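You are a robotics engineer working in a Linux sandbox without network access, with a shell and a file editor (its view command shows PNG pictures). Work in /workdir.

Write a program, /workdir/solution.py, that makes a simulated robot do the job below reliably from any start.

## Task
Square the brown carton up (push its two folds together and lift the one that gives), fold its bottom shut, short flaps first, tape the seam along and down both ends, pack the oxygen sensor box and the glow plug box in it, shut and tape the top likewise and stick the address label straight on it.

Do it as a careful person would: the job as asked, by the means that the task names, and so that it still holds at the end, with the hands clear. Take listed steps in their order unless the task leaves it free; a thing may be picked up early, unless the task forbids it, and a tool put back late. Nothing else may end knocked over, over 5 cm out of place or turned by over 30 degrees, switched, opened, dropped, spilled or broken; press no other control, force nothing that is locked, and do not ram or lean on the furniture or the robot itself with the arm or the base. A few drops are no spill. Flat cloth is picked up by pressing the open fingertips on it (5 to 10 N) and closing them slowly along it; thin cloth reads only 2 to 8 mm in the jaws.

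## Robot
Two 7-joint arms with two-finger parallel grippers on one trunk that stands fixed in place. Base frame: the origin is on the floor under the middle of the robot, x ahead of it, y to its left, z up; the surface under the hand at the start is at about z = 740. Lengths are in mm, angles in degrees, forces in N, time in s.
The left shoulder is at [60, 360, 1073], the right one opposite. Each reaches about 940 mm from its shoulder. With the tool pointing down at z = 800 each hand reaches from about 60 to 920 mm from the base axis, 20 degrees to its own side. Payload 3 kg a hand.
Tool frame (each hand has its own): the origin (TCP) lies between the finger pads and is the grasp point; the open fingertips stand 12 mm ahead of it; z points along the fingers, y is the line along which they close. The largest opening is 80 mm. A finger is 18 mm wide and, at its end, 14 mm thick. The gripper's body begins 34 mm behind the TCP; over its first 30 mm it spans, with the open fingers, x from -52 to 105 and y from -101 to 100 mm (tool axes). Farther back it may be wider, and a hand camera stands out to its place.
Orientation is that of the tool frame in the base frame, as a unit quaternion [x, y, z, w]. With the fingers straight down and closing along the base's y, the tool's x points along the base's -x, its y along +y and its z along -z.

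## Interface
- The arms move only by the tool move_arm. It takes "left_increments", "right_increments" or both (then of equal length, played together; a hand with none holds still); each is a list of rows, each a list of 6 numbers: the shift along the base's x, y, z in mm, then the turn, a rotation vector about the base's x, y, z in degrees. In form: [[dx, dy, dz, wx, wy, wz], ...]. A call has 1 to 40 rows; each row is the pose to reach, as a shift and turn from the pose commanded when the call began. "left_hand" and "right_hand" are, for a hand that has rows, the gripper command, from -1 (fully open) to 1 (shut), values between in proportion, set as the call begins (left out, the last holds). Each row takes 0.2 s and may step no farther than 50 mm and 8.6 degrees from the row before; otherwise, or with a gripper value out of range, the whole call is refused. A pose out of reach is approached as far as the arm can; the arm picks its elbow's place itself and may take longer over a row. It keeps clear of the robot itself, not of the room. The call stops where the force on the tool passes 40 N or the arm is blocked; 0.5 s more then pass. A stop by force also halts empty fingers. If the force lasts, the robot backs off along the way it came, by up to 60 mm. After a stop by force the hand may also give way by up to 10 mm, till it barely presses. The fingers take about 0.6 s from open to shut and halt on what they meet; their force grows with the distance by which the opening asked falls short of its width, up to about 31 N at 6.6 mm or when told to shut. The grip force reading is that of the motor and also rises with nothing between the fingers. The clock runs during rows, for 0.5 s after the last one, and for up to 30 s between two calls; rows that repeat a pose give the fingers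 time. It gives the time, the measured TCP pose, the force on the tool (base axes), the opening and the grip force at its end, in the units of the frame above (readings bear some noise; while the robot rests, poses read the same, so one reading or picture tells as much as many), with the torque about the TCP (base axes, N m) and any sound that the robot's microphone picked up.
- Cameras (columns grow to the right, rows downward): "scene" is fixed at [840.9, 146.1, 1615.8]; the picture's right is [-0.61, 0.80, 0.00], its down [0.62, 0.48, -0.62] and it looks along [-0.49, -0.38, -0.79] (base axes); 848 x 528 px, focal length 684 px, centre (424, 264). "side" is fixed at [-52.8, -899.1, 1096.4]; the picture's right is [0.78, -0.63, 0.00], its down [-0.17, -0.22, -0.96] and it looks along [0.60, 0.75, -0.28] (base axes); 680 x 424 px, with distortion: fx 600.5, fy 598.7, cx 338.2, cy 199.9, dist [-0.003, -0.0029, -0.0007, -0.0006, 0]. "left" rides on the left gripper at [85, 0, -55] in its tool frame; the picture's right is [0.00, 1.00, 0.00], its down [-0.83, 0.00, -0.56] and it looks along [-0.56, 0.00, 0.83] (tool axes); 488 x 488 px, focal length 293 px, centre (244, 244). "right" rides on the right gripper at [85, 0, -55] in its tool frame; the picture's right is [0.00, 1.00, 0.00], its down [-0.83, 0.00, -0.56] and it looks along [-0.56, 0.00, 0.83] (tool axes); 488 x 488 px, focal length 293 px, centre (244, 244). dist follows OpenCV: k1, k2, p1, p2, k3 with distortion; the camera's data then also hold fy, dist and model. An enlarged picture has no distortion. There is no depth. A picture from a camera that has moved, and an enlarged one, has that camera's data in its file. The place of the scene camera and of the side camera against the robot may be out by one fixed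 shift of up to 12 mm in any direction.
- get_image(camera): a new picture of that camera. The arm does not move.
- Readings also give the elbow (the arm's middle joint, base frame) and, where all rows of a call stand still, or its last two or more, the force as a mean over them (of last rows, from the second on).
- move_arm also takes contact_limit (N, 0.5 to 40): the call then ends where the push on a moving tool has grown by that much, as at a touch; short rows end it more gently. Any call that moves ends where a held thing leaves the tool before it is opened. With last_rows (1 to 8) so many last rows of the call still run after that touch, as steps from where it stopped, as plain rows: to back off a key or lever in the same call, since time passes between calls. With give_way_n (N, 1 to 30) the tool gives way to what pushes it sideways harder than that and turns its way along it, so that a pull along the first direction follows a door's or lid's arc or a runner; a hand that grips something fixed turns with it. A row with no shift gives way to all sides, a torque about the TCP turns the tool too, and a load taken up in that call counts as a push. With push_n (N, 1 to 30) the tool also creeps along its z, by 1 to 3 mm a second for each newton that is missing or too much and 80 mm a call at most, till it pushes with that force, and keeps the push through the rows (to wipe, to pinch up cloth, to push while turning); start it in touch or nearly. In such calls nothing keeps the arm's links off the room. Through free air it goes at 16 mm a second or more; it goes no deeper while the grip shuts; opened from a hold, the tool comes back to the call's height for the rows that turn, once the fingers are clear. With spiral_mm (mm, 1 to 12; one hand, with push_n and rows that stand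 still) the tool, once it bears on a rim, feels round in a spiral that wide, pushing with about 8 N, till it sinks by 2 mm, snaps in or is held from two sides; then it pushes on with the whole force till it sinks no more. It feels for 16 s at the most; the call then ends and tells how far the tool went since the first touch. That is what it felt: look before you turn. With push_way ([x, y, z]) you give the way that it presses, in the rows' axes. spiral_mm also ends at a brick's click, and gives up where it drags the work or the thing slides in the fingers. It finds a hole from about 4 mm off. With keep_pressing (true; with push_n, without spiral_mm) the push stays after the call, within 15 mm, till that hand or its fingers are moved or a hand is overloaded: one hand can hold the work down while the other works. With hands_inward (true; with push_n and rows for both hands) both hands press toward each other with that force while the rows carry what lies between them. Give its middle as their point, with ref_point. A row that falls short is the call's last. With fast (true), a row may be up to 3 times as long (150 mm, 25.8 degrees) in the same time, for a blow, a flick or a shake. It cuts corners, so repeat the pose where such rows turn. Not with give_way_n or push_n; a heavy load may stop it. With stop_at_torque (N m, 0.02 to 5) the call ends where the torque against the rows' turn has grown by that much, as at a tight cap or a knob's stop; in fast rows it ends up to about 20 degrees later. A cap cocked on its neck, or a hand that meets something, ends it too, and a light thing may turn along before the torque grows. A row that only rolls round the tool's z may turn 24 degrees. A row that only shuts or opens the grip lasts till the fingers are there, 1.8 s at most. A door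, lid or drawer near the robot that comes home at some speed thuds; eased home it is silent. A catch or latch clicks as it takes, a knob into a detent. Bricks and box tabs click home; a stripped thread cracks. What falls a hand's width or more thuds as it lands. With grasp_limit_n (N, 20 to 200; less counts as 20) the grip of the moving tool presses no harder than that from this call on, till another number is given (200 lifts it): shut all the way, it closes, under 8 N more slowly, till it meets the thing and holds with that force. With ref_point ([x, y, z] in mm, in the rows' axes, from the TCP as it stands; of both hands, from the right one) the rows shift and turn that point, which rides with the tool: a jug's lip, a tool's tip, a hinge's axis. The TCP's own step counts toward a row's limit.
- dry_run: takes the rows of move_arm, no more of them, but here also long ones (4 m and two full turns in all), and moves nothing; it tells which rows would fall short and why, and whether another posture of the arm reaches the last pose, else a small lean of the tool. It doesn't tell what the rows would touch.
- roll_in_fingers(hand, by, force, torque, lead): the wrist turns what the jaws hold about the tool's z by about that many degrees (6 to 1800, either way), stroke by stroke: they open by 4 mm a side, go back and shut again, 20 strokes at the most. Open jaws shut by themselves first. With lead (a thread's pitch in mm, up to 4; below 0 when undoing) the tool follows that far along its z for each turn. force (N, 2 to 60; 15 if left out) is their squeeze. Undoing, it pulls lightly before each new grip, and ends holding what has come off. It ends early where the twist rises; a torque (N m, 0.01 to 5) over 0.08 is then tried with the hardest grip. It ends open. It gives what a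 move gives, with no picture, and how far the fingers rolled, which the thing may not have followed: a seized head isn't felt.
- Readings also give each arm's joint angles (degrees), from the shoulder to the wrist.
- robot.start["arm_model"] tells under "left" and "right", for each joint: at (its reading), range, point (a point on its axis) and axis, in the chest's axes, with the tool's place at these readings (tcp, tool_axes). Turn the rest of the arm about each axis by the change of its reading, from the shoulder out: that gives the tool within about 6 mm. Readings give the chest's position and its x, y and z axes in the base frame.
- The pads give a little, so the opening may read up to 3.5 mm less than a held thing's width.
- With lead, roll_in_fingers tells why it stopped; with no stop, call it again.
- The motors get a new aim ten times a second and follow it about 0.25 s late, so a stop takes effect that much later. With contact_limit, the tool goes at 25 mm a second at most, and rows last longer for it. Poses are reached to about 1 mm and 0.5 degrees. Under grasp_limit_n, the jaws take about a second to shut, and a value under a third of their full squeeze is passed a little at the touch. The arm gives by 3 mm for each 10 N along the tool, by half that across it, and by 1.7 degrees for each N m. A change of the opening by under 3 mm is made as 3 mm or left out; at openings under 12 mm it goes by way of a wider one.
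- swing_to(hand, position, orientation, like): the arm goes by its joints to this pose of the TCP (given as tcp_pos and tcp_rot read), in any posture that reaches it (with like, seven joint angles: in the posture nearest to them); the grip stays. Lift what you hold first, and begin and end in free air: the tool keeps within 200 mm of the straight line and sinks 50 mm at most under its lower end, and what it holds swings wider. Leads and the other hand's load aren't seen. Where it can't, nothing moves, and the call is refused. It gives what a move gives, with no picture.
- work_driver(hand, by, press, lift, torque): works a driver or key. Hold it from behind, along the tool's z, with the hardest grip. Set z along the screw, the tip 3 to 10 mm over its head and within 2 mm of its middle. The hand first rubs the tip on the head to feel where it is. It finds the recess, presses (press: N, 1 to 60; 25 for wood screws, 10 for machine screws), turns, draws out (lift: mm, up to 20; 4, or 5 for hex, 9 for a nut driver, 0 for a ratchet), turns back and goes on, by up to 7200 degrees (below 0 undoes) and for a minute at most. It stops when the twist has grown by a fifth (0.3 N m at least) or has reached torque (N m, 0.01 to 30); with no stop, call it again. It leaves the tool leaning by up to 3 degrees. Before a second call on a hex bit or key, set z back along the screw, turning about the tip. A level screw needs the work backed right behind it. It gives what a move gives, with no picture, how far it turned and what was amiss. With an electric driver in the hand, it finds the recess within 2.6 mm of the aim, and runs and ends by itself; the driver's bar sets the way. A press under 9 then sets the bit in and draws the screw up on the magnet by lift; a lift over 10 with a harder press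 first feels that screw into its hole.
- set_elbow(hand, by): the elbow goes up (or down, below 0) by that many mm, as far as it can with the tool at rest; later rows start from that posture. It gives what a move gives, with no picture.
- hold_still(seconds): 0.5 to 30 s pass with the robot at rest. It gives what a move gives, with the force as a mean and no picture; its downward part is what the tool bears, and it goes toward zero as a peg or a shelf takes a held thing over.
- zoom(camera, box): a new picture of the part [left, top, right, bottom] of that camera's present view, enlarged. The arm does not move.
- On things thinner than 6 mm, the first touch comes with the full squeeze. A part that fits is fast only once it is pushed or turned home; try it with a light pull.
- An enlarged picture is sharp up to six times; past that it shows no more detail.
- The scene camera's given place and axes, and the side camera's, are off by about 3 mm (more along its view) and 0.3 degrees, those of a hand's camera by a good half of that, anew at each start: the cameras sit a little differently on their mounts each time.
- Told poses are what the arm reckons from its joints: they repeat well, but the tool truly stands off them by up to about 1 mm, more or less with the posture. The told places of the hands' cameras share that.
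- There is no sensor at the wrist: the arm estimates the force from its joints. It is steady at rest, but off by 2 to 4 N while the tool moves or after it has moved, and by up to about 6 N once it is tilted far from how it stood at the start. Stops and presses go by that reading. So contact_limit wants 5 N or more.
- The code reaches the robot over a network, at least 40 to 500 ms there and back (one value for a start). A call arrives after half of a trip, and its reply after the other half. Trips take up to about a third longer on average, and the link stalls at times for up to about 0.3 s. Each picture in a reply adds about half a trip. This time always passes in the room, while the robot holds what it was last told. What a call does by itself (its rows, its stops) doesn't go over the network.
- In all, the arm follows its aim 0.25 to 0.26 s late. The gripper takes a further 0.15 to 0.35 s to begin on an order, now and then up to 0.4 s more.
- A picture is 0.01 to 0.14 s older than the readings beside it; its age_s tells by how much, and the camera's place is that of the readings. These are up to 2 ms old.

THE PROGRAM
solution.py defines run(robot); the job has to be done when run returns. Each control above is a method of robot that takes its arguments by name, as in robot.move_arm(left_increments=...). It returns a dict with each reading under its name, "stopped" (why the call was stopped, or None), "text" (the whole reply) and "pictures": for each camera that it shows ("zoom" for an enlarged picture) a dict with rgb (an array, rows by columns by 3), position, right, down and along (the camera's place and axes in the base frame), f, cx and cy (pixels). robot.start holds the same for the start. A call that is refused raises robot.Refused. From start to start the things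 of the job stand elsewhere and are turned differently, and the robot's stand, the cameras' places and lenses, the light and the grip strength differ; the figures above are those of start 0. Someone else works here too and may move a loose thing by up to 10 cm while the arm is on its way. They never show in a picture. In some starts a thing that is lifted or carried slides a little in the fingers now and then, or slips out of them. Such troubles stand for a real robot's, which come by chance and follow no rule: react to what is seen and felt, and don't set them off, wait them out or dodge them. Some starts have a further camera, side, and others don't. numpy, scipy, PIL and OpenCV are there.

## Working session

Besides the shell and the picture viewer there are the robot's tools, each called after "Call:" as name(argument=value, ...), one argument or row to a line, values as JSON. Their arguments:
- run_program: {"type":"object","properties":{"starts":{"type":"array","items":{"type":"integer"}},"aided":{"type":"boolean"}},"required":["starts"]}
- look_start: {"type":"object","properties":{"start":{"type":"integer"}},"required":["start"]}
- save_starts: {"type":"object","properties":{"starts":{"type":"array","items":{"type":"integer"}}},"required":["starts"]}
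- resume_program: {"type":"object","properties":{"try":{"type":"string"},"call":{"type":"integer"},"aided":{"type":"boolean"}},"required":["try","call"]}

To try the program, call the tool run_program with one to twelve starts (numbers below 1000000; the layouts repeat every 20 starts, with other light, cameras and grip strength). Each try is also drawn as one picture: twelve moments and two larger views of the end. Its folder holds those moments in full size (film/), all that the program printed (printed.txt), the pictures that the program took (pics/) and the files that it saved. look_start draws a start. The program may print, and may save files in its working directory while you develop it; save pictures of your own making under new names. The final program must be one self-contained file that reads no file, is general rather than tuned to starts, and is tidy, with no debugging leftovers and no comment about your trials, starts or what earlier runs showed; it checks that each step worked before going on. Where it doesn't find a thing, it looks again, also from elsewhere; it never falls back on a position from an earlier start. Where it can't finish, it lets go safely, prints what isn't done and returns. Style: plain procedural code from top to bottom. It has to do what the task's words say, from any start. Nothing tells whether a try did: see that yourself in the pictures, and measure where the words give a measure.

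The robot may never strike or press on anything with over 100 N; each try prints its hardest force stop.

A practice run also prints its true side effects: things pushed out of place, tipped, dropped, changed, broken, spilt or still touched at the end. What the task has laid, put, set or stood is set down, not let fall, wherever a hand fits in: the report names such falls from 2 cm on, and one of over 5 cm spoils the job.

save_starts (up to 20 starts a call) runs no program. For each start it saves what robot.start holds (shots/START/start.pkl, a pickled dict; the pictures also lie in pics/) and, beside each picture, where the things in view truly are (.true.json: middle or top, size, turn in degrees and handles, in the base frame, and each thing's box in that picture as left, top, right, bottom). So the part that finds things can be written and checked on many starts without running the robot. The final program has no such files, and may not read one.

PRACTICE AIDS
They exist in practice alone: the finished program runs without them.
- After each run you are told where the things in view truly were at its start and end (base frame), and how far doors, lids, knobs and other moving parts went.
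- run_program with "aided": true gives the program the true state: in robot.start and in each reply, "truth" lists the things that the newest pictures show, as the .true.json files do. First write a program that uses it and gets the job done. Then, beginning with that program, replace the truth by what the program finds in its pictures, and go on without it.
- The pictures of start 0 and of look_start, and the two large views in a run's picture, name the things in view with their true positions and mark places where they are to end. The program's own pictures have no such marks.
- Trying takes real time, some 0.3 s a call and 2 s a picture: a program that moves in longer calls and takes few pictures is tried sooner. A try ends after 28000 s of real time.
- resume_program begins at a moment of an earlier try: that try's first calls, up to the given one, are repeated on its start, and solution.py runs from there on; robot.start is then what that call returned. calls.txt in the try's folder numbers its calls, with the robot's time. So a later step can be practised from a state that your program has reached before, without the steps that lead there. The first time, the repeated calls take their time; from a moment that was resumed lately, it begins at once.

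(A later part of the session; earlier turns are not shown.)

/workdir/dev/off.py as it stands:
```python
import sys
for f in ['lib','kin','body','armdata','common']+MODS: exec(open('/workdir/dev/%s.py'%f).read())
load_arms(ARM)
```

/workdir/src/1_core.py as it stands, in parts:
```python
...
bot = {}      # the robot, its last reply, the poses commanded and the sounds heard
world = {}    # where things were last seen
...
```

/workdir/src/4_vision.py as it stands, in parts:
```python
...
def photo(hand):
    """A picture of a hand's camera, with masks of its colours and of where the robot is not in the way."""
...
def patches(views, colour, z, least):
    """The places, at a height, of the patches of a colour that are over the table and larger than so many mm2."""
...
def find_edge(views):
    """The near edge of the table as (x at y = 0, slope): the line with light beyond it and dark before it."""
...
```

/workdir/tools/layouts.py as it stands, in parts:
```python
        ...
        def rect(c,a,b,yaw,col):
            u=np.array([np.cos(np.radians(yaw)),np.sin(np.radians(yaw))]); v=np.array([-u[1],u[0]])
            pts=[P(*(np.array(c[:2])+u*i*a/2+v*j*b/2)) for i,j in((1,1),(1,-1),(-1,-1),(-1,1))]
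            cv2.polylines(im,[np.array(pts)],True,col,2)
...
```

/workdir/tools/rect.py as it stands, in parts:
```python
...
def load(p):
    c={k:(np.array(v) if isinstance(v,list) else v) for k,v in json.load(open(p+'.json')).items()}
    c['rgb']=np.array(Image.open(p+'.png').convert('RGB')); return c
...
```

```bash
cd /workdir; cat src/4_vision.py
```

```text
# ------------------------------------------------------------------ seeing
# A shape is a list of convex pieces, each given by its corners. A thing is found by moving its shape
# until the outline covers the pixels of its colour.
BOXES = {'oxygen sensor box': ((130.0, 50.0, 40.0), 'blue'), 'glow plug box': ((110.0, 45.0, 35.0), 'orange')}
FEEDER_HALF = np.array([59.0, 60.0, FEEDER_HEIGHT / 2])
LABEL_OFFSET = -25.5                  # from the middle of the feeder to that of the label
LEAFLET_HALF = np.array([96.5, 210.0, 132.5])
FINGER_ROW = 305                      # a hand's own fingers show below this row of its camera
FINE = 2                              # masks are finer than pictures by this much


def project(view, points):
    d = points - view['position']
    depth = np.maximum(d @ view['along'], 20)
    return np.stack([view['cx'] + view['f'] * (d @ view['right']) / depth, view['cy'] + view['f'] * (d @ view['down']) / depth], -1)


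def on_plane(view, pixels, z):
    rays = view['along'] + ((pixels[..., :1] - view['cx']) * view['right'] + (pixels[..., 1:] - view['cy']) * view['down']) / view['f']
    return view['position'] + rays * (z - view['position'][2]) / np.minimum(rays[..., 2:], -0.05)


def outline(view, shape, pose):
    mask = np.zeros(view['seen'].shape, np.uint8)
    for piece in shape:
        pixels = (project(view, apply(pose, piece)) * FINE - 0.5) * 16
        cv2.fillConvexPoly(mask, cv2.convexHull(pixels.clip(-2e5, 2e5).round().astype(np.int32)), 1, cv2.LINE_8, 4)
    return mask


def photo(hand):
    """A picture of a hand's camera, with masks of its colours and of where the robot is not in the way."""
    view = dict(call('get_image', camera=hand)['pictures'][hand], hand=hand)
    rgb = cv2.resize(cv2.GaussianBlur(view['rgb'].astype(np.float32), (0, 0), 0.7), None, fx=FINE, fy=FINE) + 1
    seen = np.ones(rgb.shape[:2], np.uint8)
    seen[FINGER_ROW * FINE:] = 0
    for middle, radius in zip(*arm_now(other(hand))):
        depth = (middle - view['position']) @ view['along']
        if depth > radius:
            size = FINE * view['f'] * (radius + 8) * np.linalg.norm(middle - view['position']) / depth ** 2
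            cv2.circle(seen, tuple(int(v) for v in project(view, middle) * FINE), int(size), 0, -1)
    view['seen'] = seen > 0
    view['ground'] = on_plane(view, (np.dstack(np.mgrid[:len(rgb), :len(rgb)][::-1]) + 0.5) / FINE, TABLE)
    pale = view['seen'] & (rgb.min(axis=2) > 0.72 * rgb.max(axis=2))
    pale &= rgb[..., 1] > 0.6 * np.percentile(rgb[pale][:, 1], 80) if pale.any() else False
    grey = np.median(rgb[pale], axis=0) if pale.any() else np.full(3, 150.0)
    cast = bot.setdefault((hand, 'cast'), grey / grey[1])
    rgb = (rgb / (cast * grey[1])).astype(np.float32)
    hue, strength, light = cv2.split(cv2.cvtColor(rgb, cv2.COLOR_RGB2HSV))
    hue = (hue + 180) % 360 - 180
    view.update(hue=hue, strength=strength, light=light, colours={
        'table': (strength < 0.13) & (light > 0.45) & (light < 1.22),
        'brown': (hue > 20) & (hue < 50) & (strength > 0.24) & (light > 0.12),
        'orange': (hue > 6) & (hue < 26) & (strength > 0.6) & (light > 0.25),
        'red': (hue > -15) & (hue < 10) & (strength > 0.4) & (light > 0.2),
        'blue': (hue > -160) & (hue < -120) & (strength > 0.35) & (light > 0.12),
        'dark': (strength < 0.35) & (light < 0.52),
        'white': (strength < 0.22) & (light > 1.12),
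        'cream': (hue > 10) & (hue < 70) & (strength > 0.05)})
    return view


def votes(view, wanted, rest):
    """+1 where a pixel has one of the wanted colours, -1 on the bare table and rest elsewhere."""
    good = np.any([view['colours'][c] for c in wanted], axis=0)
    weight = np.where(good, 1.0, np.where(view['colours']['table'], -1.0, rest)) * view['seen']
    return cv2.GaussianBlur(weight.astype(np.float32), (0, 0), 1.5)


def fit(views, weights, shape_of, guesses, steps=(), rounds=6):
    """The best (x, y, azimuth, further figures of the shape) near the guesses, and the share of its outline that agrees."""
    def cover(figures):
        pose, shape = place(*figures[:3]), shape_of(*figures[3:])
        masks = [outline(view, shape, pose) for view in views]
        return sum(cv2.mean(w, m)[0] * cv2.countNonZero(m) for w, m in zip(weights, masks)), masks

    def climb(figures, scales):
        best = cover(figures)[0]
        for scale in scales:
            moved = True
            while moved:
                moved = False
                for change in np.kron(np.diag([16, 16, 8, *steps]) * scale, [[1], [-1]]):
                    score = cover(figures + change)[0]
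                    if score > best + 1e-3:
                        best, figures, moved = score, figures + change, True
        return best, figures
    starts = sorted(np.array(guesses, float), key=lambda g: -cover(g)[0])[:3]
    figures = climb(max((climb(g, [1, 0.5]) for g in starts), key=lambda c: c[0])[1], 0.5 ** np.arange(2, rounds))[1]
    score, masks = cover(figures)
    area = sum(np.count_nonzero(m[v['seen']]) for v, m in zip(views, masks))
    spill = [w[(cv2.dilate(m, np.ones((25, 25))) > cv2.dilate(m, np.ones((7, 7)))) & v['seen']] for v, w, m in zip(views, weights, masks)]
    return figures, score / max(area, 1500) - max(0, np.mean(np.r_[np.concatenate(spill), -1] > 0.5) - 0.1)


def patches(views, colour, z, least):
    """The places, at a height, of the patches of a colour that are over the table and larger than so many mm2."""
    found = []
    for view in views:
        mask = cv2.morphologyEx((view['colours'][colour] & view['seen']).astype(np.uint8), cv2.MORPH_CLOSE, np.ones((9, 9)))
        count, _, stats, middles = cv2.connectedComponentsWithStats(mask)
        for i in range(1, count):
            point = on_plane(view, middles[i] / FINE, TABLE + z)
            area = stats[i, cv2.CC_STAT_AREA] * ((point - view['position']) @ view['along'] / view['f'] / FINE) ** 2
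            if area > least and 150 < point[0] < 950 and -950 < point[1] < 450:
                found.append(point)
    return found


def block(pose, low, high):
    return pose @ shift((np.array(low) + high) / 2), (np.array(high) - low) / 2


def lying_shape(angle):
    folds = [(LENGTH / 2 - a - b * cos(angle), BOARD + b * sin(angle)) for a in (0, LENGTH) for b in (0, WIDTH)]
    return [np.array([(x + BOARD * sin(angle) * dx, y, z + dz) for x, z in folds for y in (-RIM, RIM) for dx in (-1, 1) for dz in (-BOARD, BOARD)])]


def standing_shape(height, angles):
    """The carton with the middle of its walls at a height; the upper flaps (+x, -x, +y, -y) are folded in by the angles."""
    shape = [corners(-HALF, HALF * (1, 1, -1))] if height < RIM else []
    for outward, hinge, angle in zip((X, -X, Y, -Y), (SHORT_HINGE, SHORT_HINGE, LONG_HINGE, LONG_HINGE), angles):
        across = np.cross(Z, outward)
        ends = np.outer([-1, 1], across * (HALF @ np.abs(across)))
        top = outward * (HALF @ np.abs(outward)) + Z * hinge[2]
        tip = top + (Z * cos(angle) - outward * sin(angle)) * FLAP
        shape += [np.vstack([ends + top, ends + top * (1, 1, 0) - Z * height]), np.vstack([ends * 0.97 + top, ends * 0.97 + tip])]
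    return [piece + Z * height for piece in shape]


def on_end_shape():
    return [apply(on_end(np.eye(4)), corners(-OPEN, HALF))]


def gun_shape(face):
    ring = np.array([(cos(a), sin(a), 0) for a in range(0, 360, 15)]) * ROLL_RADIUS + ROLL
    pieces = [corners((-153.5, -27, -15), (-24, -6, 15)), np.vstack([ring + Z * 24, ring - Z * 24])]
    return [piece * (1, face, face) + Z * GUN_HALF_HEIGHT for piece in pieces]


def find_gun(views):
    weights = [votes(v, ('red', 'orange', 'brown'), 0) * np.where(v['colours']['brown'] & (v['strength'] < 0.62), -1, 1).astype(np.float32)
               for v in views]
    results = []
    for face in (1, -1):
        guesses = [(*(p - apply(turn(Z, a), np.array([[x, y * face, 0]]))[0])[:2], a) for p in patches(views, 'red', 40, 1200)
                   for a in range(0, 360, 20) for x, y in ((-90, -16.5), ROLL[:2])]
        if guesses:
            results.append((*fit(views, weights, lambda: gun_shape(face), guesses), face))
    if not results or max(r[1] for r in results) < 0.6:
        return None
    figures, _, face = max(results, key=lambda r: r[1])
    pose = place(*figures, GUN_HALF_HEIGHT) @ turn(X, 90 - 90 * face)
    world['blocks']['tape gun'] = [block(pose, (-154, -27, -29), (-18, -6, 16)), block(pose, (-18, -45, -29), (90, 63, 29)),
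                                   block(pose, (90, -63, -29), (154, -10, 29))]
    return pose


def find_box(views, name):
    (length, width, height), colour = BOXES[name]
    weights = [votes(v, (colour,), 0) * np.where(v['colours']['brown'] & ~v['colours'][colour], 0, 1).astype(np.float32) for v in views]
    guesses = [(p[0], p[1], a) for p in patches(views, colour, height, 700) for a in range(0, 180, 20)]
    if not guesses:
        return None
    sizes = [np.array([length, width, height]), np.array([length, height, width])]
    results = [(*fit(views, weights, lambda: [corners(size * (-0.5, -0.5, 0), size * (0.5, 0.5, 1))], guesses), size) for size in sizes]
    figures, quality, size = results[int(results[1][1] > results[0][1] + 0.03)]
    if quality < 0.3:
        return None
    world['blocks'][name] = [block(place(*figures), size * (-0.5, -0.5, 0), size * (0.5, 0.5, 1))]
    world[name, 'size'] = size
    return place(*figures)


def label_shape():
    return [corners((-LABEL_LENGTH / 2, -LABEL_WIDTH / 2, 0), (LABEL_LENGTH / 2, LABEL_WIDTH / 2, 0))]


def find_feeder(views):
    """The feeder, with x pointing away from the end where the label sticks out."""
    shape = [corners(FEEDER_HALF * (-1, -1, 0), FEEDER_HALF * (1, 1, 2)), label_shape()[0] + (LABEL_OFFSET, 0, FEEDER_HEIGHT)]
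    guesses = [(p[0], p[1], a) for p in patches(views, 'dark', FEEDER_HEIGHT, 2000) + patches(views, 'white', FEEDER_HEIGHT, 2000)
               for a in range(0, 360, 30) if p[0] > world['edge'][0] + 60]
    if not guesses:
        return None
    weights = [votes(v, ('dark', 'white'), -0.5) * (v['ground'][..., 0] > world['edge'][0]) for v in views]
    figures, quality = fit(views, weights, lambda: shape, guesses)
    if quality < 0.5:
        return None
    weights = [votes(v, ('white',), -1) for v in views]
    figures[2] = max(figures[2] + np.arange(0, 360, 90), key=lambda a: sum(
        cv2.mean(w, outline(v, shape[1:], place(*figures[:2], a)))[0] for v, w in zip(views, weights)))
    pose = place(*figures)
    world['blocks']['feeder'] = [block(pose, FEEDER_HALF * (-1, -1, 0), FEEDER_HALF * (1, 1, 2)),
                                 block(pose, (LABEL_OFFSET - LABEL_LENGTH / 2, -LABEL_WIDTH / 2, 70), (0, LABEL_WIDTH / 2, FEEDER_HEIGHT))]
    return pose


def find_leaflet(views):
    """The leaflet leans away from the robot."""
    x, y, z = LEAFLET_HALF
    shape = [np.array([(-x, -y, 0), (-x, y, 0), (x, -y, 2 * z), (x, y, 2 * z)])]
    weights = [np.where(v['colours']['brown'], 0, votes(v, ('cream', 'white'), -0.5)) for v in views]
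    figures, quality = fit(views, weights, lambda: shape, list(itertools.product(range(650, 1101, 75), range(-600, 101, 100), [0])), rounds=4)
    if quality < 0.25:
        return None
    pose = place(*figures)
    lean = pose @ shift(Z * z) @ turn(Y, np.degrees(np.arctan2(x, z)))
    world['blocks']['leaflet'] = [block(lean, (0, -y, -np.hypot(x, z)), (40, y, np.hypot(x, z)))]
    return pose


def find_edge(views):
    """The near edge of the table as (x at y = 0, slope): the line with light beyond it and dark before it."""
    points = np.concatenate([v['ground'][v['seen']][::7] for v in views])
    light = np.concatenate([((v['light'] > 0.62) | v['colours']['brown'])[v['seen']][::7] for v in views])
    near = (points[:, 1] > -650) & (points[:, 1] < 200)
    lines = []
    for slope in np.linspace(-0.3, 0.3, 25):
        x = points[near, 0] - slope * points[near, 1]
        bright, count = (np.convolve(np.histogram(x, np.arange(100, 650, 4), weights=w)[0], np.ones(8), 'valid') for w in (light[near] * 1.0, None))
        share = (bright + 5) / (count + 10)
        step = share[8:] - share[:-8]
        lines.append((step.max(), 132 + 4 * step.argmax(), slope))
    contrast, x, slope = max(lines)
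    return (x, slope) if contrast > 0.35 else None


def camera_pose(target, side, slant, distance):
    """The tool pose whose camera looks down at the target from one side, with the fingers out of the way."""
    out = np.array([cos(side), sin(side), 0])
    T = tool((0, 0, 0), -Z * cos(slant - 19) - out * sin(slant - 19), out)
    return shift(target + (Z * cos(slant) + out * sin(slant)) * distance - T[:3, :3] @ (85, 0, -55)) @ T


def look(target, distance, hands=HANDS, again=0):
    """Pictures of a place; each look again comes from other sides."""
    sides = {'left': (60, 100, 140, 180), 'right': (-20, -60, -100, -140)}
    options = list(itertools.product(*[[(side + 20 * again, slant + 5 * again) for side in sides[h] for slant in (18, 30)] for h in hands]))
    def lay_out(option):
        return {h: [camera_pose(np.array(target), *way, distance + 40 * again)] for h, way in zip(hands, option)}
    take_up(np.eye(4), lay_out(easiest(options, lay_out, ignore=())), ignore=())
    return [photo(h) for h in hands]


def survey():
    """Find the table's edge and the things that stand on it; gives the pictures."""
    finders = {'tape gun': find_gun, 'feeder': find_feeder, 'leaflet': find_leaflet}
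    finders.update({name: lambda views, name=name: find_box(views, name) for name in BOXES if name not in world['packed']})
    for again in range(3):
        views = []
        for x, back in ((400, 16), (540, 0)):
            fingers = -Z * cos(back) - X * sin(back)
            take_up(np.eye(4), {h: [tool((x - 40 * again, -220 + (240 + 60 * again) * SIDE[h], 1220), fingers, -X)] for h in HANDS})
            views += [photo(h) for h in HANDS]
        world['edge'] = world.get('edge') or find_edge(views)
        for name in list(finders) if world['edge'] else ():
            pose = finders[name](views)
            if pose is not None:
                world[name] = pose
                del finders[name]
        if not finders:
            return views
    missing = [name for name in finders if name not in world]
    if missing:
        raise Trouble('could not find: ' + ', '.join(missing))
    return views


def fit_carton(views, shape_of, guesses, steps):
    weights = [votes(v, ('brown',), -0.5) for v in views]
    for view, weight in zip(views, weights):
        for name in ('tape gun', 'feeder', *BOXES):
            for T, half in world['blocks'].get(name, ()):
                weight[outline(view, [corners(-half, half)], T) > 0] *= 0.3
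        if world['packed']:
            weight[view['colours']['blue'] | view['colours']['orange']] = 0
    return fit(views, weights, shape_of, guesses, steps)


def find_carton(shape_of, figures=(), steps=(), height=RIM):
    """Look for the carton where it should be, then all about; gives its frame on the table and the figures of its shape."""
    last = world['carton']
    for again in range(3):
        views = look(last[:3, 3] + Z * height * 0.7, 400 + height * 0.7, again=again) if again < 2 else survey()
        guesses = [(*last[:2, 3], azimuth(last), *figures)]
        guesses += [(*p[:2], azimuth(last) + a, *figures) for p in patches(views, 'brown', height, 15000) for a in (-60, -30, 0, 30, 60, 90)]
        found, quality = fit_carton(views, shape_of, guesses, steps)
        if quality > 0.8:
            frame = place(*found[:2], (found[2] - azimuth(last) + 90) % 180 - 90 + azimuth(last))
            note_carton(frame, shape_of(*found[3:]))
            return frame, found[3:]
    raise Trouble('the carton does not look as it should')


def note_carton(frame, shape):
    world['carton'] = frame
    world['blocks']['carton'] = [block(frame, np.vstack(shape).min(axis=0), np.vstack(shape).max(axis=0))]
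```

```bash
cd /workdir; cat src/5_steps.py dev/harness.py tools/build.py tools/off.py tools/rect.py tools/tile.py; ls runs/047_start5 runs/047_start5/pics
```

```text
# ------------------------------------------------------------------ choosing where to work
def rim_points(half, middle=(0, 0)):
    sides = np.linspace(-1, 1, 9)
    return np.array([(middle[0] + half[0] * a, middle[1] + half[1] * b, 30) for a in sides for b in sides if max(abs(a), abs(b)) == 1])


def best_place(azimuths, strokes, footprint, support, height=0.0):
    """The place near the carton where it stands free and the arms can play all the strokes, each given as (paths, loads)."""
    here = world['carton']
    grid = itertools.product(range(320, 721, 20), range(-380, 1, 25), azimuths)
    frames = np.array([here] + [place(*figures) for figures in grid])
    cost = np.linalg.norm(frames[:, :3, 3] - here[:3, 3], axis=1) / 150 + np.linalg.norm(twist(here, frames), axis=1) / 60
    cost[1:] += 1
    for T, room in ((frames, 25), (blend(np.broadcast_to(here, frames.shape), frames, 0.5), 10)):
        cost += lack(clearance(apply(T, footprint), 0, ('carton',)), room)
    feet = apply(frames, support)
    cost += lack((feet[..., 0] - world['edge'][0] - world['edge'][1] * feet[..., 1]).min(axis=1), 20)
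    frames = frames @ shift(Z * height)
    for paths, loads in strokes:
        for h, poses in at(frames, paths).items():
            held = np.vstack([HAND, loads.get(h, NO_LOAD)])
            alive = cost < 30
            cost[alive] += lack(clearance(apply(poses[:, alive], held[:, :3]), held[:, 3], ('carton',)).min(axis=0), 12) / 2
    for paths, loads in strokes:
        alive = np.argsort(cost)[:700]
        alive = alive[cost[alive] < cost[alive[0]] + 25]
        frames, cost = frames[alive], cost[alive] + rehearse(at(frames[alive], paths), loads=loads)[0]
    return frames[cost.argmin()] @ shift(-Z * height)


def apart(a, b):
    return np.linalg.norm(a[:3, 3] - b[:3, 3]) + 2 * np.linalg.norm(twist(a, b))


# ------------------------------------------------------------------ the steps
def find_lying(angle):
    frame, (angle,) = find_carton(lying_shape, [angle], [8], height=WIDTH * sin(angle) / 2)
    return frame, angle


def find_standing(height, angles):
    return find_carton(lambda *a: standing_shape(height, a), angles, [12] * 4, height)


def first_look():
    views = survey()
    guesses = [(*(p[:2] + np.array([cos(a), sin(a)]) * WIDTH / 2), a) for p in patches(views, 'brown', 0, 30000) for a in range(10, 180, 20)]
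    if not guesses:
        raise Trouble('could not find the carton')
    note_carton(place(*fit_carton(views, lambda: lying_shape(2), guesses, ())[0]), lying_shape(2))
    world['angle'] = 2


def slide_flat(start, end):
    paths = flat_press()
    take_up(start, paths)
    stroke(start, paths, slice(1, 2), speed=150, opening=80)
    stroke(start, paths, slice(2, 3))
    nudge(HANDS, Z * -5, speed=10, push_n=7)
    nudge(HANDS, Z * 0, push_n=7)
    move({h: [end @ np.linalg.inv(start) @ bot[h]] for h in HANDS}, swivel=12, push_n=7)
    stroke(end, paths, slice(1, None, -1), speed=100)
    note_carton(end, lying_shape(2))


def square_up():
    frame, angle = find_lying(world['angle'])
    if angle < 8:
        angle, squared = 2, shift(-X * drift(90))
        flat = rim_points(((LENGTH + WIDTH) / 2, RIM), (-WIDTH / 2, 0))
        strokes = [(squaring(), {}), (overbending(), {}), (standing_up(squared, squared), {})]
        goal = best_place(np.arange(67.5, 121, 7.5), strokes, flat, rim_points((LENGTH / 2, 70)))
        if apart(frame, goal) > 1:
            slide_flat(frame, goal)
            frame = find_lying(2)[0]
    if angle < 86:
        frame = frame @ shift(X * drift(angle))
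        paths, further = squaring(angle), overbending()
        take_up(frame, paths)
        stroke(frame, paths, slice(1, 2), speed=150, opening=40)
        stroke(frame, paths, slice(2, 3), speed=40)
        stroke(frame, paths, slice(3, 4), speed=15)
        stroke(frame, paths, slice(4, -1), speed=40)
        stroke(frame, paths, slice(-1, None), speed=20)
        move({'left': [frame @ shift(way) @ paths['left'][-1] for way in ((15, 0, 10), (25, 0, 90), (110, 0, 240))]}, speed=100)
        stroke(frame, further, slice(-2), speed=35)
        stroke(frame, further, slice(-2, None), speed=100)
        note_carton(frame @ shift(-X * drift(90)), lying_shape(90))
        frame, angle = find_lying(90)
    world['angle'] = angle
    if abs(angle - 90) > 5:
        raise Trouble('the walls stand at %.0f degrees' % angle)


def roll(paths):
    take_up(np.eye(4), paths)
    move({h: p[1] for h, p in paths.items()}, speed=80, opening=45)
    stroke(np.eye(4), paths, slice(2, 3))
    stroke(np.eye(4), paths, slice(3, 4), speed=15)
    stroke(np.eye(4), paths, slice(4, -4), speed=75, swivel=20)
    stroke(np.eye(4), paths, slice(-4, -2), speed=25)
    stroke(np.eye(4), paths, slice(-2, None), speed=100)


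def stand_bottom_up():
    start = world['carton']
    end = best_place(np.arange(67.5, 121, 7.5), [(standing_up(np.eye(4), np.eye(4)), {})], rim_points(HALF), rim_points(HALF))
    roll(standing_up(start, end))
    note_carton(end, standing_shape(RIM, [0] * 4))
    find_standing(RIM, [0] * 4)


def carry(end, height, spread):
    up = shift(Z * height)
    def lay_out(option):
        return carrying(world['carton'] @ up, end @ up, *option, spread)
    paths = lay_out(easiest(list(itertools.product((1, -1), (62, -62))), lay_out))
    take_up(np.eye(4), paths)
    stroke(np.eye(4), paths, slice(1, 2), speed=120, opening=80)
    stroke(np.eye(4), paths, slice(2, 3))
    jaws(HANDS, 0)
    if not all(1.5 < reading(h, 'opening') < 6 for h in HANDS):
        raise Trouble('a flap is not between the fingers')
    stroke(np.eye(4), paths, slice(3, 6), speed=60, swivel=20)
    stroke(np.eye(4), paths, slice(6, 7), speed=25)
    world['carton'] = end
    jaws(HANDS, 80)
    stroke(np.eye(4), paths, slice(7, 9))
    stroke(np.eye(4), paths, slice(9, None), speed=150)


def spread_long_flaps(height):
    """Bring the carton to where the short flaps can be folded, and bend the long ones out of the hands' way."""
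    strokes = [(short_flap_folding(1), {}), (carrying(np.eye(4), np.eye(4), 1, 62, 68), {})]
    carry(best_place(np.arange(60, 121, 10), strokes, rim_points(HALF), rim_points(HALF), height), height, 68)
    find_standing(height, [0, 0, -10, -10])


def fold_short_flaps(height):
    frame = raised(world['carton'], height)
    paths = short_flap_folding(1)
    take_up(frame, paths)
    stroke(frame, paths, slice(1, 2), speed=120, opening=80)
    stroke(frame, paths, slice(2, 10))
    stroke(frame, paths, slice(10, 15), speed=20)
    stroke(frame, paths, slice(15, -1))
    stroke(frame, paths, slice(-1, None), speed=150)
    angles = find_standing(height, [88, 88, -10, -10])[1]
    if min(angles[:2]) < 60:
        raise Trouble('a short flap did not stay down')


def fold_long_flaps(height):
    grip = gun_grip()
    strokes = [(taping(grip), {'right': gun_load(grip)}), (long_flap_folding(), {})]
    if height == RIM:
        strokes.append((turning_on_end(shift(-Z * RIM), shift(-Z * RIM)), {}))
    else:
        strokes.append((labelling(), {}))
    carry(best_place(np.arange(-10, 51, 5), strokes, rim_points(HALF), rim_points(HALF), height), height, 0)
    frame = raised(world['carton'], height)
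    paths = long_flap_folding()
    take_up(frame, paths)
    stroke(frame, paths, slice(1, 2), speed=120, opening=80)
    stroke(frame, paths, slice(2, -1))
    stroke(frame, paths, slice(-1, None), speed=150)
    angles = find_standing(height, [88, 88, 50, 50])[1]
    if min(angles[2:]) < 30:
        raise Trouble('a long flap did not stay down')


STEPS = [('find the things', first_look),
         ('square the carton', square_up),
         ('stand it bottom up', stand_bottom_up),
         ('spread the long bottom flaps', lambda: spread_long_flaps(RIM)),
         ('fold the short bottom flaps', lambda: fold_short_flaps(RIM)),
         ('fold the long bottom flaps', lambda: fold_long_flaps(RIM))]


def begin(robot):
    bot.update(robot=robot, reply=robot.start, heard=[])
    world.update(blocks={}, packed=[])
    load_arms(robot.start)
    for h in HANDS:
        bot[h], bot[h, 'load'], bot[h, 'busy'] = measured(h), NO_LOAD, False


# ---- development harness
import pickle, time, base64, traceback
np.set_printoptions(precision=1, suppress=True, linewidth=200)
DEV = dict(calls=0, truth={})
class Proxy:
    def __init__(s, r): s.r = r; s.start = r.start; s.Refused = r.Refused
    def __getattr__(s, n):
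        def f(**k):
            DEV['calls'] += 1
            r = getattr(s.r, n)(**k)
            for x in r.get('truth') or []: DEV['truth'][x['name']] = x
            skip = ('stops so far', 't:', 'left_', 'right_', 'chest', 'left joints allow', 'right joints allow', 'hardest press')
            e = [l[:150] for l in r['text'].split('\n') if l and not l.startswith(skip)] if n in ('move_arm', 'swing_to') else []
            if n in ('move_arm', 'swing_to'):
                log('  #%d %s L%s F%s o%.0f R%s F%s o%.0f %s' % (DEV['calls'], n[:5], np.round(r['left_tcp_pos']), np.round(r['left_force']), r['left_opening'], np.round(r['right_tcp_pos']), np.round(r['right_force']), r['right_opening'], e or ''), joints_text() if VERBOSE else '')
            return r
        return f
def log(*a):
    with open('log.txt', 'a') as f: print(*a, file=f)
def say(*a):
    log(*a); print(*a)
def joints_text():
    return ' '.join('%s=%.0f' % (''.join(w[0] for w in n.split()[2:]), x['now']) for n, x in sorted(DEV['truth'].items()) if 'now' in x)
def true_carton():
    t = DEV['truth']; w = [t.get('brown carton' + k) for k in ('', ' back wall')]
    if not all(w): return ''
    return 'true front %s yaw %s tilt %s mid %s' % (w[0]['centre'], w[0]['yaw'], w[0]['tilt'], (np.array(w[0]['centre']) + w[1]['centre']) / 2)
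def wrap(name, after):
    inner = globals()[name]
    def f(*a, **k):
        t = time.process_time(); r = inner(*a, **k); after(r, time.process_time() - t, *a); return r
    globals()[name] = f
def fig(T): return None if T is None else np.r_[T[:2, 3], azimuth(T)]
wrap('fit', lambda r, t, *a: log('  fit', r[0], 'q%.2f %.1fs' % (r[1], t)))
wrap('find_carton', lambda r, t, *a: log(' carton', fig(r[0]), r[1], true_carton(), joints_text()))
wrap('best_place', lambda r, t, *a: log(' place', fig(r), '%.0fs' % t))
wrap('rehearse', lambda r, t, *a: log('  rehearse n%d best %.1f' % (len(r[0]), r[0].min())))
def after_survey(r, t):
    log(' edge', world['edge'])
    for k, n in (('tape gun', 'red tape gun'), ('feeder', 'label feeder'), ('leaflet', 'leaflet'), *zip(BOXES, BOXES)):
        x = DEV['truth'].get(n, {}); log(' ', k, fig(world.get(k)), world.get((k, 'size'), ''), 'true', x.get('centre'), x.get('yaw'))
wrap('survey', after_survey)
def run(robot):
    if STATE:
        b, w, DEV['calls'] = pickle.loads(base64.b64decode(STATE)); bot.update(b); world.update(w); bot['robot'] = Proxy(robot)
        if 'left_tcp_pos' in robot.start: bot['reply'] = robot.start
    else: begin(Proxy(robot))
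    for i, (name, step) in list(enumerate(STEPS))[FIRST:LAST]:
        b = {k: v for k, v in bot.items() if k != 'robot'}; b['reply'] = {k: v for k, v in b['reply'].items() if k not in ('pictures', 'truth')}
        pickle.dump((b, world, DEV['calls']), open('state%d.pkl' % i, 'wb'))
        log('STEP', i, name, 'call', DEV['calls'], 't', bot['reply']['t'])
        try:
            (attempt(step) if RETRY else step())
        except Exception as e:
            say('FAILED', i, name, repr(e)); log(traceback.format_exc()); return
    b = {k: v for k, v in bot.items() if k != 'robot'}; b['reply'] = {k: v for k, v in b['reply'].items() if k not in ('pictures', 'truth')}
    pickle.dump((b, world, DEV['calls']), open('state%d.pkl' % (i + 1), 'wb'))
    say('DONE to', i, 'call', DEV['calls'])
"""build.py [from=RUN:STEP] [last=N] [retry=1] [verbose=1] [extra=file] | final"""
import sys,glob,base64,pickle,ast
o=dict(a.split('=') for a in sys.argv[1:] if '=' in a)
s=''.join(open(f).read() for f in sorted(glob.glob('/workdir/src/[0-9]*.py')))
if 'final' not in sys.argv:
    state,first='',0
    if 'from' in o:
        r,first=o['from'].split(':'); d=glob.glob('/workdir/runs/%s_*'%r)[0]
        raw=open('%s/state%s.pkl'%(d,first),'rb').read(); state=base64.b64encode(raw).decode()
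        print('resume',d.split('/')[-1],'call',pickle.loads(raw)[2])
    s+='\nSTATE=%r\nFIRST,LAST,RETRY,VERBOSE=%s,%s,%s,%s\n'%(state,first,o.get('last',99),o.get('retry',0),o.get('verbose',0))+open('/workdir/dev/harness.py').read()
    if 'extra' in o: s+=open(o['extra']).read()
ast.parse(s); open('/workdir/solution.py','w').write(s)
import glob,pickle,time,sys
for f in sorted(glob.glob('/workdir/src/[0-9]*.py')): exec(compile(open(f).read(),f,'exec'))
np.set_printoptions(precision=1,suppress=True,linewidth=200)
st=pickle.load(open('/workdir/shots/0/start.pkl','rb')); load_arms(st); bot['reply']=dict(st); world['blocks']={}
for h in HANDS: bot[h,'load']=NO_LOAD; bot[h,'busy']=False; bot['reply'][h+'_joint angles']=REST
def table(name,fn,xs,ys,azs):
    t=time.time(); C=[(x,y,a) for a in azs for x in xs for y in ys]
    cost=fn(C).reshape(len(azs),len(xs),len(ys))
    print('##',name,'%.1fs'%(time.time()-t),'cols y',ys,'az',azs)
    for i,x in enumerate(xs): print(x,' | '.join(''.join('%3s'%('#' if c>=99 else '%d'%c) for c in cost[k,i]) for k in range(len(azs))))
import json, numpy as np, cv2
from PIL import Image
def load(p):
    c={k:(np.array(v) if isinstance(v,list) else v) for k,v in json.load(open(p+'.json')).items()}
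    c['rgb']=np.array(Image.open(p+'.png').convert('RGB')); return c
def proj(c,P):
    d=np.asarray(P,float)-c['position']; z=d@c['along']
    return np.stack([c['cx']+c['f']*(d@c['right'])/z, c['cy']+c.get('fy',c['f'])*(d@c['down'])/z],-1)
def back(c,uv,z):
    d=c['along']+c['right']*(uv[0]-c['cx'])/c['f']+c['down']*(uv[1]-c['cy'])/c.get('fy',c['f'])
    return c['position']+d*(z-c['position'][2])/d[2]
def rectify(c,o,a,b,ra,rb,s,grid=10):
    A,B=np.meshgrid(np.arange(ra[0],ra[1],1/s),np.arange(rb[1],rb[0],-1/s))
    P=np.asarray(o,float)+A[...,None]*a+B[...,None]*b
    uv=proj(c,P).astype(np.float32)-0.5
    im=cv2.remap(c['rgb'],uv[...,0],uv[...,1],cv2.INTER_CUBIC)
    if grid:
        ov=im.copy()
        for x in range(int(np.ceil(ra[0]/grid))*grid,int(ra[1]),grid):
            cv2.line(ov,(int((x-ra[0])*s),0),(int((x-ra[0])*s),9999),(0,255,255) if x%(5*grid) else (0,255,0),1)
            if x%(2*grid)==0: cv2.putText(im,str(x),(int((x-ra[0])*s)+2,12),0,0.4,(255,255,0)); cv2.putText(ov,str(x),(int((x-ra[0])*s)+2,12),0,0.4,(255,255,0))
        for y in range(int(np.ceil(rb[0]/grid))*grid,int(rb[1]),grid):
            cv2.line(ov,(0,int((rb[1]-y)*s)),(9999,int((rb[1]-y)*s)),(0,255,255) if y%(5*grid) else (0,255,0),1)
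            if y%(2*grid)==0: cv2.putText(im,str(y),(2,int((rb[1]-y)*s)-2),0,0.4,(255,255,0)); cv2.putText(ov,str(y),(2,int((rb[1]-y)*s)-2),0,0.4,(255,255,0))
        im=cv2.addWeighted(im,0.7,ov,0.3,0)
    return im
import sys
from PIL import Image, ImageDraw
out=sys.argv[1]; cols=int(sys.argv[2]); w=int(sys.argv[3]); fs=sys.argv[4:]
ims=[Image.open(f).convert('RGB') for f in fs]
ims=[im.resize((w,int(im.height*w/im.width)),Image.LANCZOS) for im in ims]
rows=[ims[i:i+cols] for i in range(0,len(ims),cols)]
H=sum(max(i.height for i in r) for r in rows)
W=Image.new('RGB',(w*cols,H)); y=0; k=0
for r in rows:
    for j,im in enumerate(r):
        W.paste(im,(j*w,y)); ImageDraw.Draw(W).text((j*w+3,y+3),fs[k].split('/')[-1][:-4],fill=(0,255,0)); k+=1
    y+=max(i.height for i in r)
W.save(out)
runs/047_start5:
calls.txt
film
film.png
log.txt
pics
printed.txt
solution.py
state0.pkl

runs/047_start5/pics:
000_left.json
000_left.png
000_right.json
000_right.png
000_scene.json
000_scene.png
000_side.json
000_side.png
004_left.json
004_left.png
005_right.json
005_right.png
010_left.json
010_left.png
011_right.json
011_right.png
016_left.json
016_left.png
017_right.json
017_right.png
022_left.json
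022_left.png
023_right.json
023_right.png
028_left.json
028_left.png
029_right.json
029_right.png
034_left.json
034_left.png
035_right.json
035_right.png
```

```bash
cd /workdir; cat runs/047_start5/log.txt | cut -c1-200 | head -70; python3 tools/tile.py out/t.png 4 400 runs/047_start5/pics/0{04,05,10,11,16,17,22,23,28,29,34,35}_*.png; python3 tools/tile.py out/t2.png 2 800 runs/047_start5/pics/000_scene.png runs/047_start5/pics/000_left.png
```

```text
STEP 0 find the things call 0 t 0.0
  rehearse n1 best 0.3
  #1 swing L[ 400.   20. 1220.] F[-0. -1.  1.] o80 R[ 499. -345. 1072.] F[ 0. -0.  0.] o80  bbf=0 btf=0 bw=178 fbf=0 ftf=0 ltf=0 lw=2 rbf=-0 rtf=-0 rw=2
  #2 swing L[ 400.   20. 1220.] F[-2. -0.  0.] o80 R[ 399. -460. 1220.] F[ 1.  1. -0.] o80  bbf=0 btf=0 bw=178 fbf=0 ftf=0 ltf=0 lw=2 rbf=-0 rtf=-0 rw=2
  #3 move_ L[ 401.   20. 1220.] F[-2.  0.  1.] o80 R[ 400. -460. 1219.] F[ 2.  0. -2.] o80  bbf=0 btf=0 bw=178 fbf=0 ftf=0 ltf=0 lw=2 rbf=-0 rtf=-0 rw=2
  rehearse n1 best 0.3
  #6 swing L[ 540.   20. 1220.] F[-3. -2. -0.] o80 R[ 400. -460. 1219.] F[ 2.  1. -1.] o80  bbf=0 btf=0 bw=178 fbf=0 ftf=0 ltf=0 lw=2 rbf=-0 rtf=-0 rw=2
  #7 swing L[ 540.   20. 1220.] F[-1. -2.  0.] o80 R[ 541. -460. 1220.] F[-0. -0.  0.] o80  bbf=0 btf=0 bw=178 fbf=0 ftf=0 ltf=0 lw=2 rbf=-0 rtf=-0 rw=2
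  #8 move_ L[ 540.   20. 1220.] F[-1. -2.  0.] o80 R[ 540. -460. 1220.] F[ 0.  1. -0.] o80  bbf=0 btf=0 bw=178 fbf=0 ftf=0 ltf=0 lw=2 rbf=-0 rtf=-0 rw=2
  fit [ 354.3 -540.   120. ] q0.44 0.3s
  fit [ 357.2 -520.7  131.8] q0.35 0.3s
  fit [ 800.6 -447.4  253.5] q0.56 0.4s
  fit [ 771. -300.    0.] q0.78 0.4s
  rehearse n1 best 0.3
  #11 swing L[ 360.   80. 1220.] F[-1. -2.  0.] o80 R[ 539. -460. 1220.] F[0. 0. 0.] o80  bbf=0 btf=0 bw=178 fbf=0 ftf=0 ltf=0 lw=2 rbf=-0 rtf=-0 rw=2
  #12 swing L[ 360.   80. 1220.] F[-2. -2.  0.] o80 R[ 360. -521. 1220.] F[2. 1. 0.] o80  bbf=0 btf=0 bw=178 fbf=0 ftf=0 ltf=0 lw=2 rbf=-0 rtf=-0 rw=2
  #13 move_ L[ 360.   80. 1221.] F[-3. -1. -0.] o80 R[ 360. -520. 1219.] F[1. 0. 0.] o80  bbf=0 btf=0 bw=178 fbf=0 ftf=0 ltf=0 lw=2 rbf=-0 rtf=-0 rw=2
  rehearse n1 best 0.3
  #16 swing L[ 500.   80. 1221.] F[-3. -2.  1.] o80 R[ 360. -520. 1220.] F[ 0. -1. -0.] o80  bbf=0 btf=0 bw=178 fbf=0 ftf=0 ltf=0 lw=2 rbf=-0 rtf=-0 rw=2
  #17 swing L[ 500.   80. 1220.] F[-2. -1.  1.] o80 R[ 499. -520. 1220.] F[1. 0. 1.] o80  bbf=0 btf=0 bw=178 fbf=0 ftf=0 ltf=0 lw=2 rbf=-0 rtf=-0 rw=2
  #18 move_ L[ 500.   80. 1219.] F[-1. -0.  2.] o80 R[ 500. -520. 1221.] F[ 1. -1.  0.] o80  bbf=0 btf=0 bw=178 fbf=0 ftf=0 ltf=0 lw=2 rbf=-0 rtf=-0 rw=2
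  rehearse n1 best 0.3
  #21 swing L[ 320.  140. 1220.] F[ 0. -1.  0.] o80 R[ 500. -520. 1220.] F[0. 1. 1.] o80  bbf=0 btf=0 bw=178 fbf=0 ftf=0 ltf=0 lw=2 rbf=-0 rtf=-0 rw=2
  #22 swing L[ 320.  140. 1220.] F[ 0. -1. -1.] o80 R[ 319. -582. 1220.] F[ 2. -0. -1.] o80  bbf=0 btf=0 bw=178 fbf=0 ftf=0 ltf=0 lw=2 rbf=-0 rtf=-0 rw=2
  #23 move_ L[ 320.  140. 1220.] F[ 1. -2. -0.] o80 R[ 320. -579. 1220.] F[ 0. -2. -1.] o80  bbf=0 btf=0 bw=178 fbf=0 ftf=0 ltf=0 lw=2 rbf=-0 rtf=-0 rw=2
  rehearse n1 best 0.3
  #26 swing L[ 460.  140. 1220.] F[-1. -1.  1.] o80 R[ 320. -580. 1220.] F[-1. -1. -1.] o80  bbf=0 btf=0 bw=178 fbf=0 ftf=0 ltf=0 lw=2 rbf=-0 rtf=-0 rw=2
  #27 swing L[ 460.  141. 1220.] F[ 0. -1. -0.] o80 R[ 460. -580. 1220.] F[ 1. -0. -1.] o80  bbf=0 btf=0 bw=178 fbf=0 ftf=0 ltf=0 lw=2 rbf=-0 rtf=-0 rw=2
  #28 move_ L[ 460.  140. 1220.] F[-0. -1. -0.] o80 R[ 460. -580. 1220.] F[0. 0. 0.] o80  bbf=0 btf=0 bw=178 fbf=0 ftf=0 ltf=0 lw=2 rbf=-0 rtf=-0 rw=2
  fit [319.6 108.8  16. ] q0.17 0.2s
  fit [316.1 115.3  14.2] q0.23 0.3s
FAILED 0 find the things Trouble('could not find: tape gun, oxygen sensor box, glow plug box')
Traceback (most recent call last):
  File "solution.py", line 1133, in run
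    (attempt(step) if RETRY else step())
                                 ~~~~^^
  File "solution.py", line 936, in first_look
    views = survey()
  File "solution.py", line 1111, in f
    t = time.process_time(); r = inner(*a, **k); after(r, time.process_time() - t, *a); return r
                                 ~~~~~^^^^^^^^^
  File "solution.py", line 856, in survey
    raise Trouble('could not find: ' + ', '.join(missing))
<run_path>.Trouble: could not find: tape gun, oxygen sensor box, glow plug box
```

View /workdir/out/t.png

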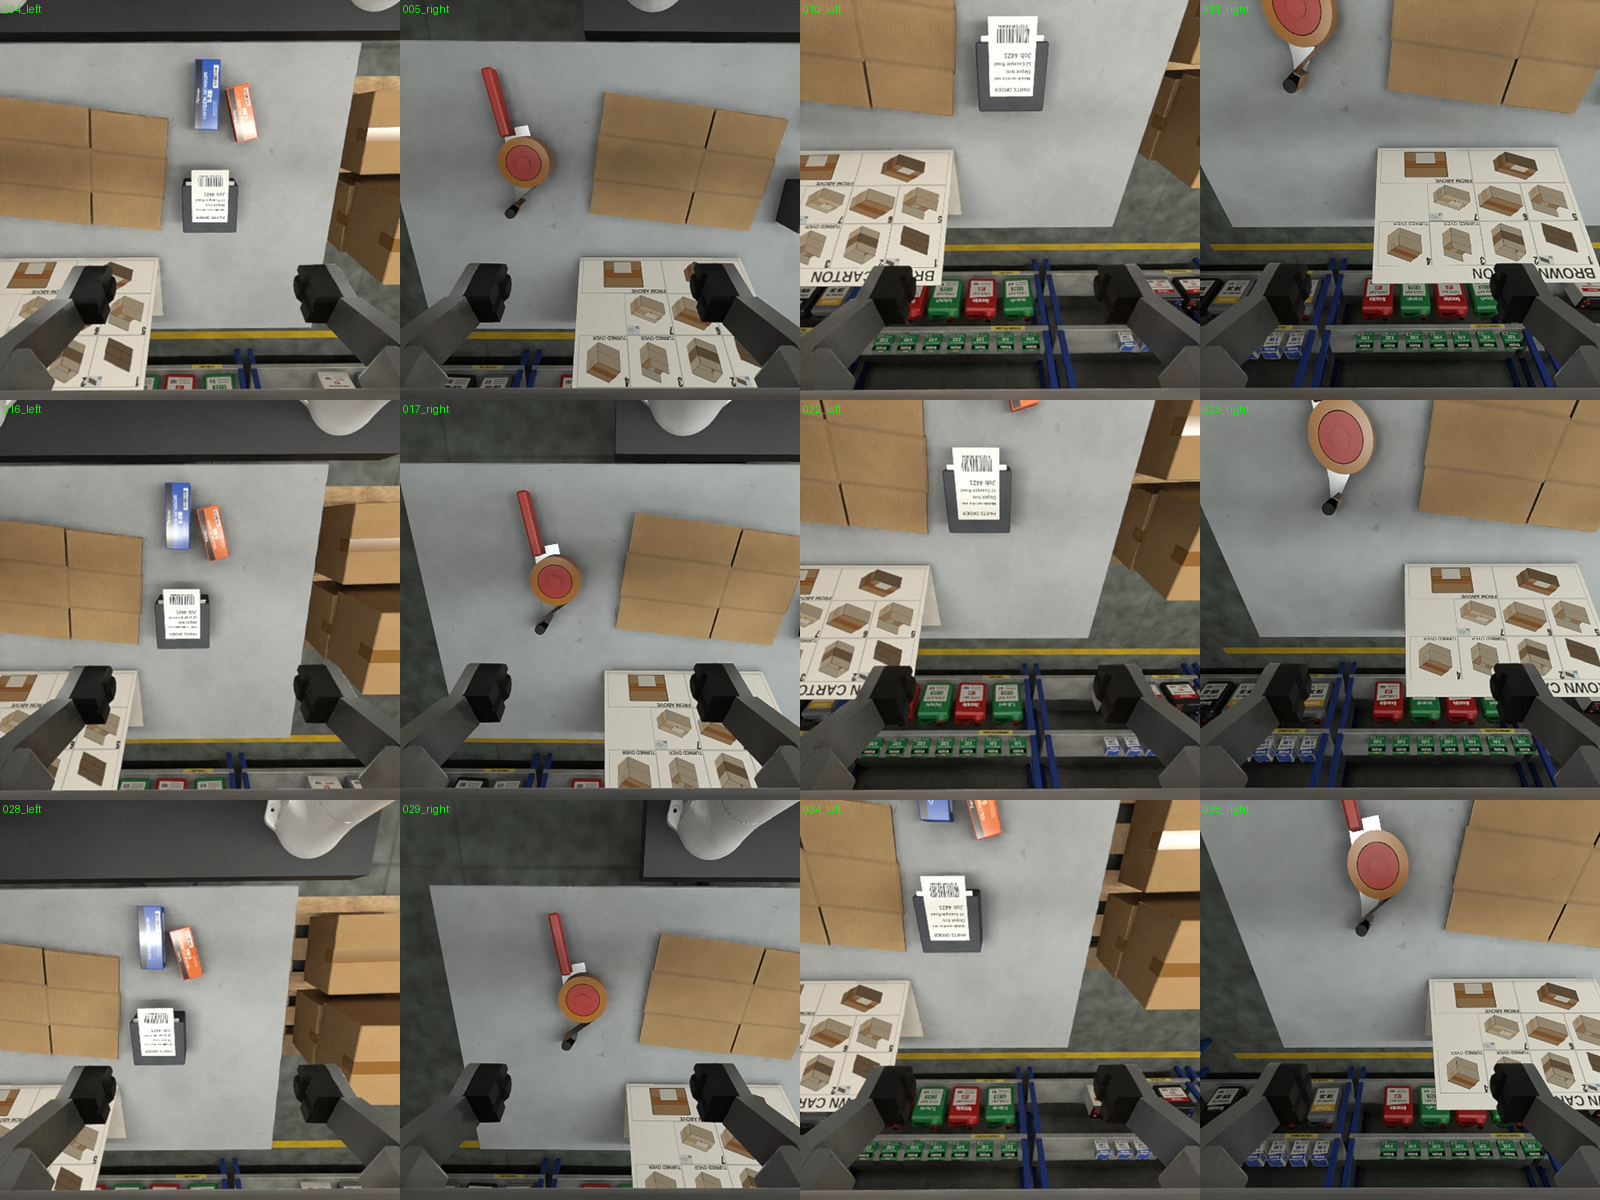

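```bash
cd /workdir; cat > tools/offv.py <<'EOF'
exec(open('/workdir/tools/off.py').read())
sys.path.insert(0,'/workdir/tools'); import rect,json
world['packed']=[]
def view_of(p, joints=None):
    c=rect.load(p[:-4] if p.endswith('.png') else p); hand='left' if 'left' in p.split('/')[-1] else 'right'
    global call
    call=lambda *a,**k:{'pictures':{hand:c}}
    v=photo(hand); v['path']=p; return v
COL=dict(table=(128,128,128),cream=(255,240,160),brown=(150,100,30),orange=(255,140,0),red=(255,0,0),blue=(0,0,255),dark=(60,0,60),white=(255,255,255))
def paint(v):
    im=np.zeros(v['seen'].shape+(3,),np.uint8); im[:]=(0,120,0)
    for k in ('table','cream','white','dark','brown','orange','red','blue'): im[v['colours'][k]]=COL[k]
    im[~v['seen']]//=3; return im
def sheet(ims,out,cols=4,w=400):
    ims=[cv2.resize(i,(w,int(w*i.shape[0]/i.shape[1])),interpolation=cv2.INTER_AREA) for i in ims]
    while len(ims)%cols: ims.append(ims[0]*0)
    cv2.imwrite(out,np.vstack([np.hstack(ims[i:i+cols]) for i in range(0,len(ims),cols)])[...,::-1])
EOF
cat > out/v1.py <<'EOF'
exec(open('/workdir/tools/offv.py').read())
vs=[view_of('runs/047_start5/pics/'+n) for n in ('004_left','005_right','010_left','011_right')]
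sheet([paint(v) for v in vs],'out/t.png',4,400)
for v in vs: print(v['position'],v['along'],v['f'],v['cx'],bot[v['hand'],'cast'])
print(find_edge(vs))
for c in ('red','blue','orange','dark','white'): print(c,np.array(patches(vs,c,40,700)))
EOF
python3 out/v1.py; ls runs/047_start5/pics/*.true* shots/5 2>/dev/null; cat runs/047_start5/pics/004_left.json
```

```text
[ 333.2   19.5 1297.1] [ 0.3  0.  -1. ] 292.7 244.0 [1. 1. 1.]
[ 334.8 -460.1 1296.1] [ 0.3  0.  -1. ] 292.7 244.0 [1. 1. 1.]
[ 453.5   19.9 1275.1] [ 0.6  0.  -0.8] 292.7 244.0 [1. 1. 1.]
[ 455.1 -461.  1274.7] [ 0.6  0.  -0.8] 292.7 244.0 [1. 1. 1.]
(np.int64(184), np.float64(0.0))
red [[ 298.  -662.9  780. ]
 [ 419.1 -622.1  780. ]
 [ 428.5 -622.2  780. ]]
blue [[272.6  40.3 780. ]]
orange [[ 432.1 -636.5  780. ]]
dark [[ 160.5   14.9  780. ]
 [ 309.4   70.5  780. ]
 [ 493.8  -11.8  780. ]
 [ 159.7 -457.1  780. ]
 [ 511.8  -23.3  780. ]
 [ 524.1 -653.2  780. ]
 [ 590.4 -919.7  780. ]
 [ 535.8   14.   780. ]
 [ 809.2  360.   780. ]
 [ 906.9  199.1  780. ]
 [ 525.6 -656.1  780. ]
 [ 884.1 -833.5  780. ]]
white [[ 341.3  112.7  780. ]
 [ 355.6  403.6  780. ]
 [ 494.1   43.4  780. ]
 [ 238.2 -251.   780. ]
 [ 356.1 -622.5  780. ]
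 [ 371.1  -53.1  780. ]
 [ 595.2 -208.5  780. ]
 [ 481.4   42.4  780. ]
 [ 795.1 -275.1  780. ]
 [ 482.3 -632.   780. ]
 [ 762.  -222.3  780. ]]
shots/5:
pics
start.pkl
{"position": [333.2, 19.5, 1297.1], "right": [0.0005, 1.0, 0.0035], "down": [0.9501, -0.0015, 0.3121], "along": [0.3121, 0.0031, -0.9501], "f": 292.7, "cx": 244.0, "cy": 244.0, "age_s": 0.018}
```

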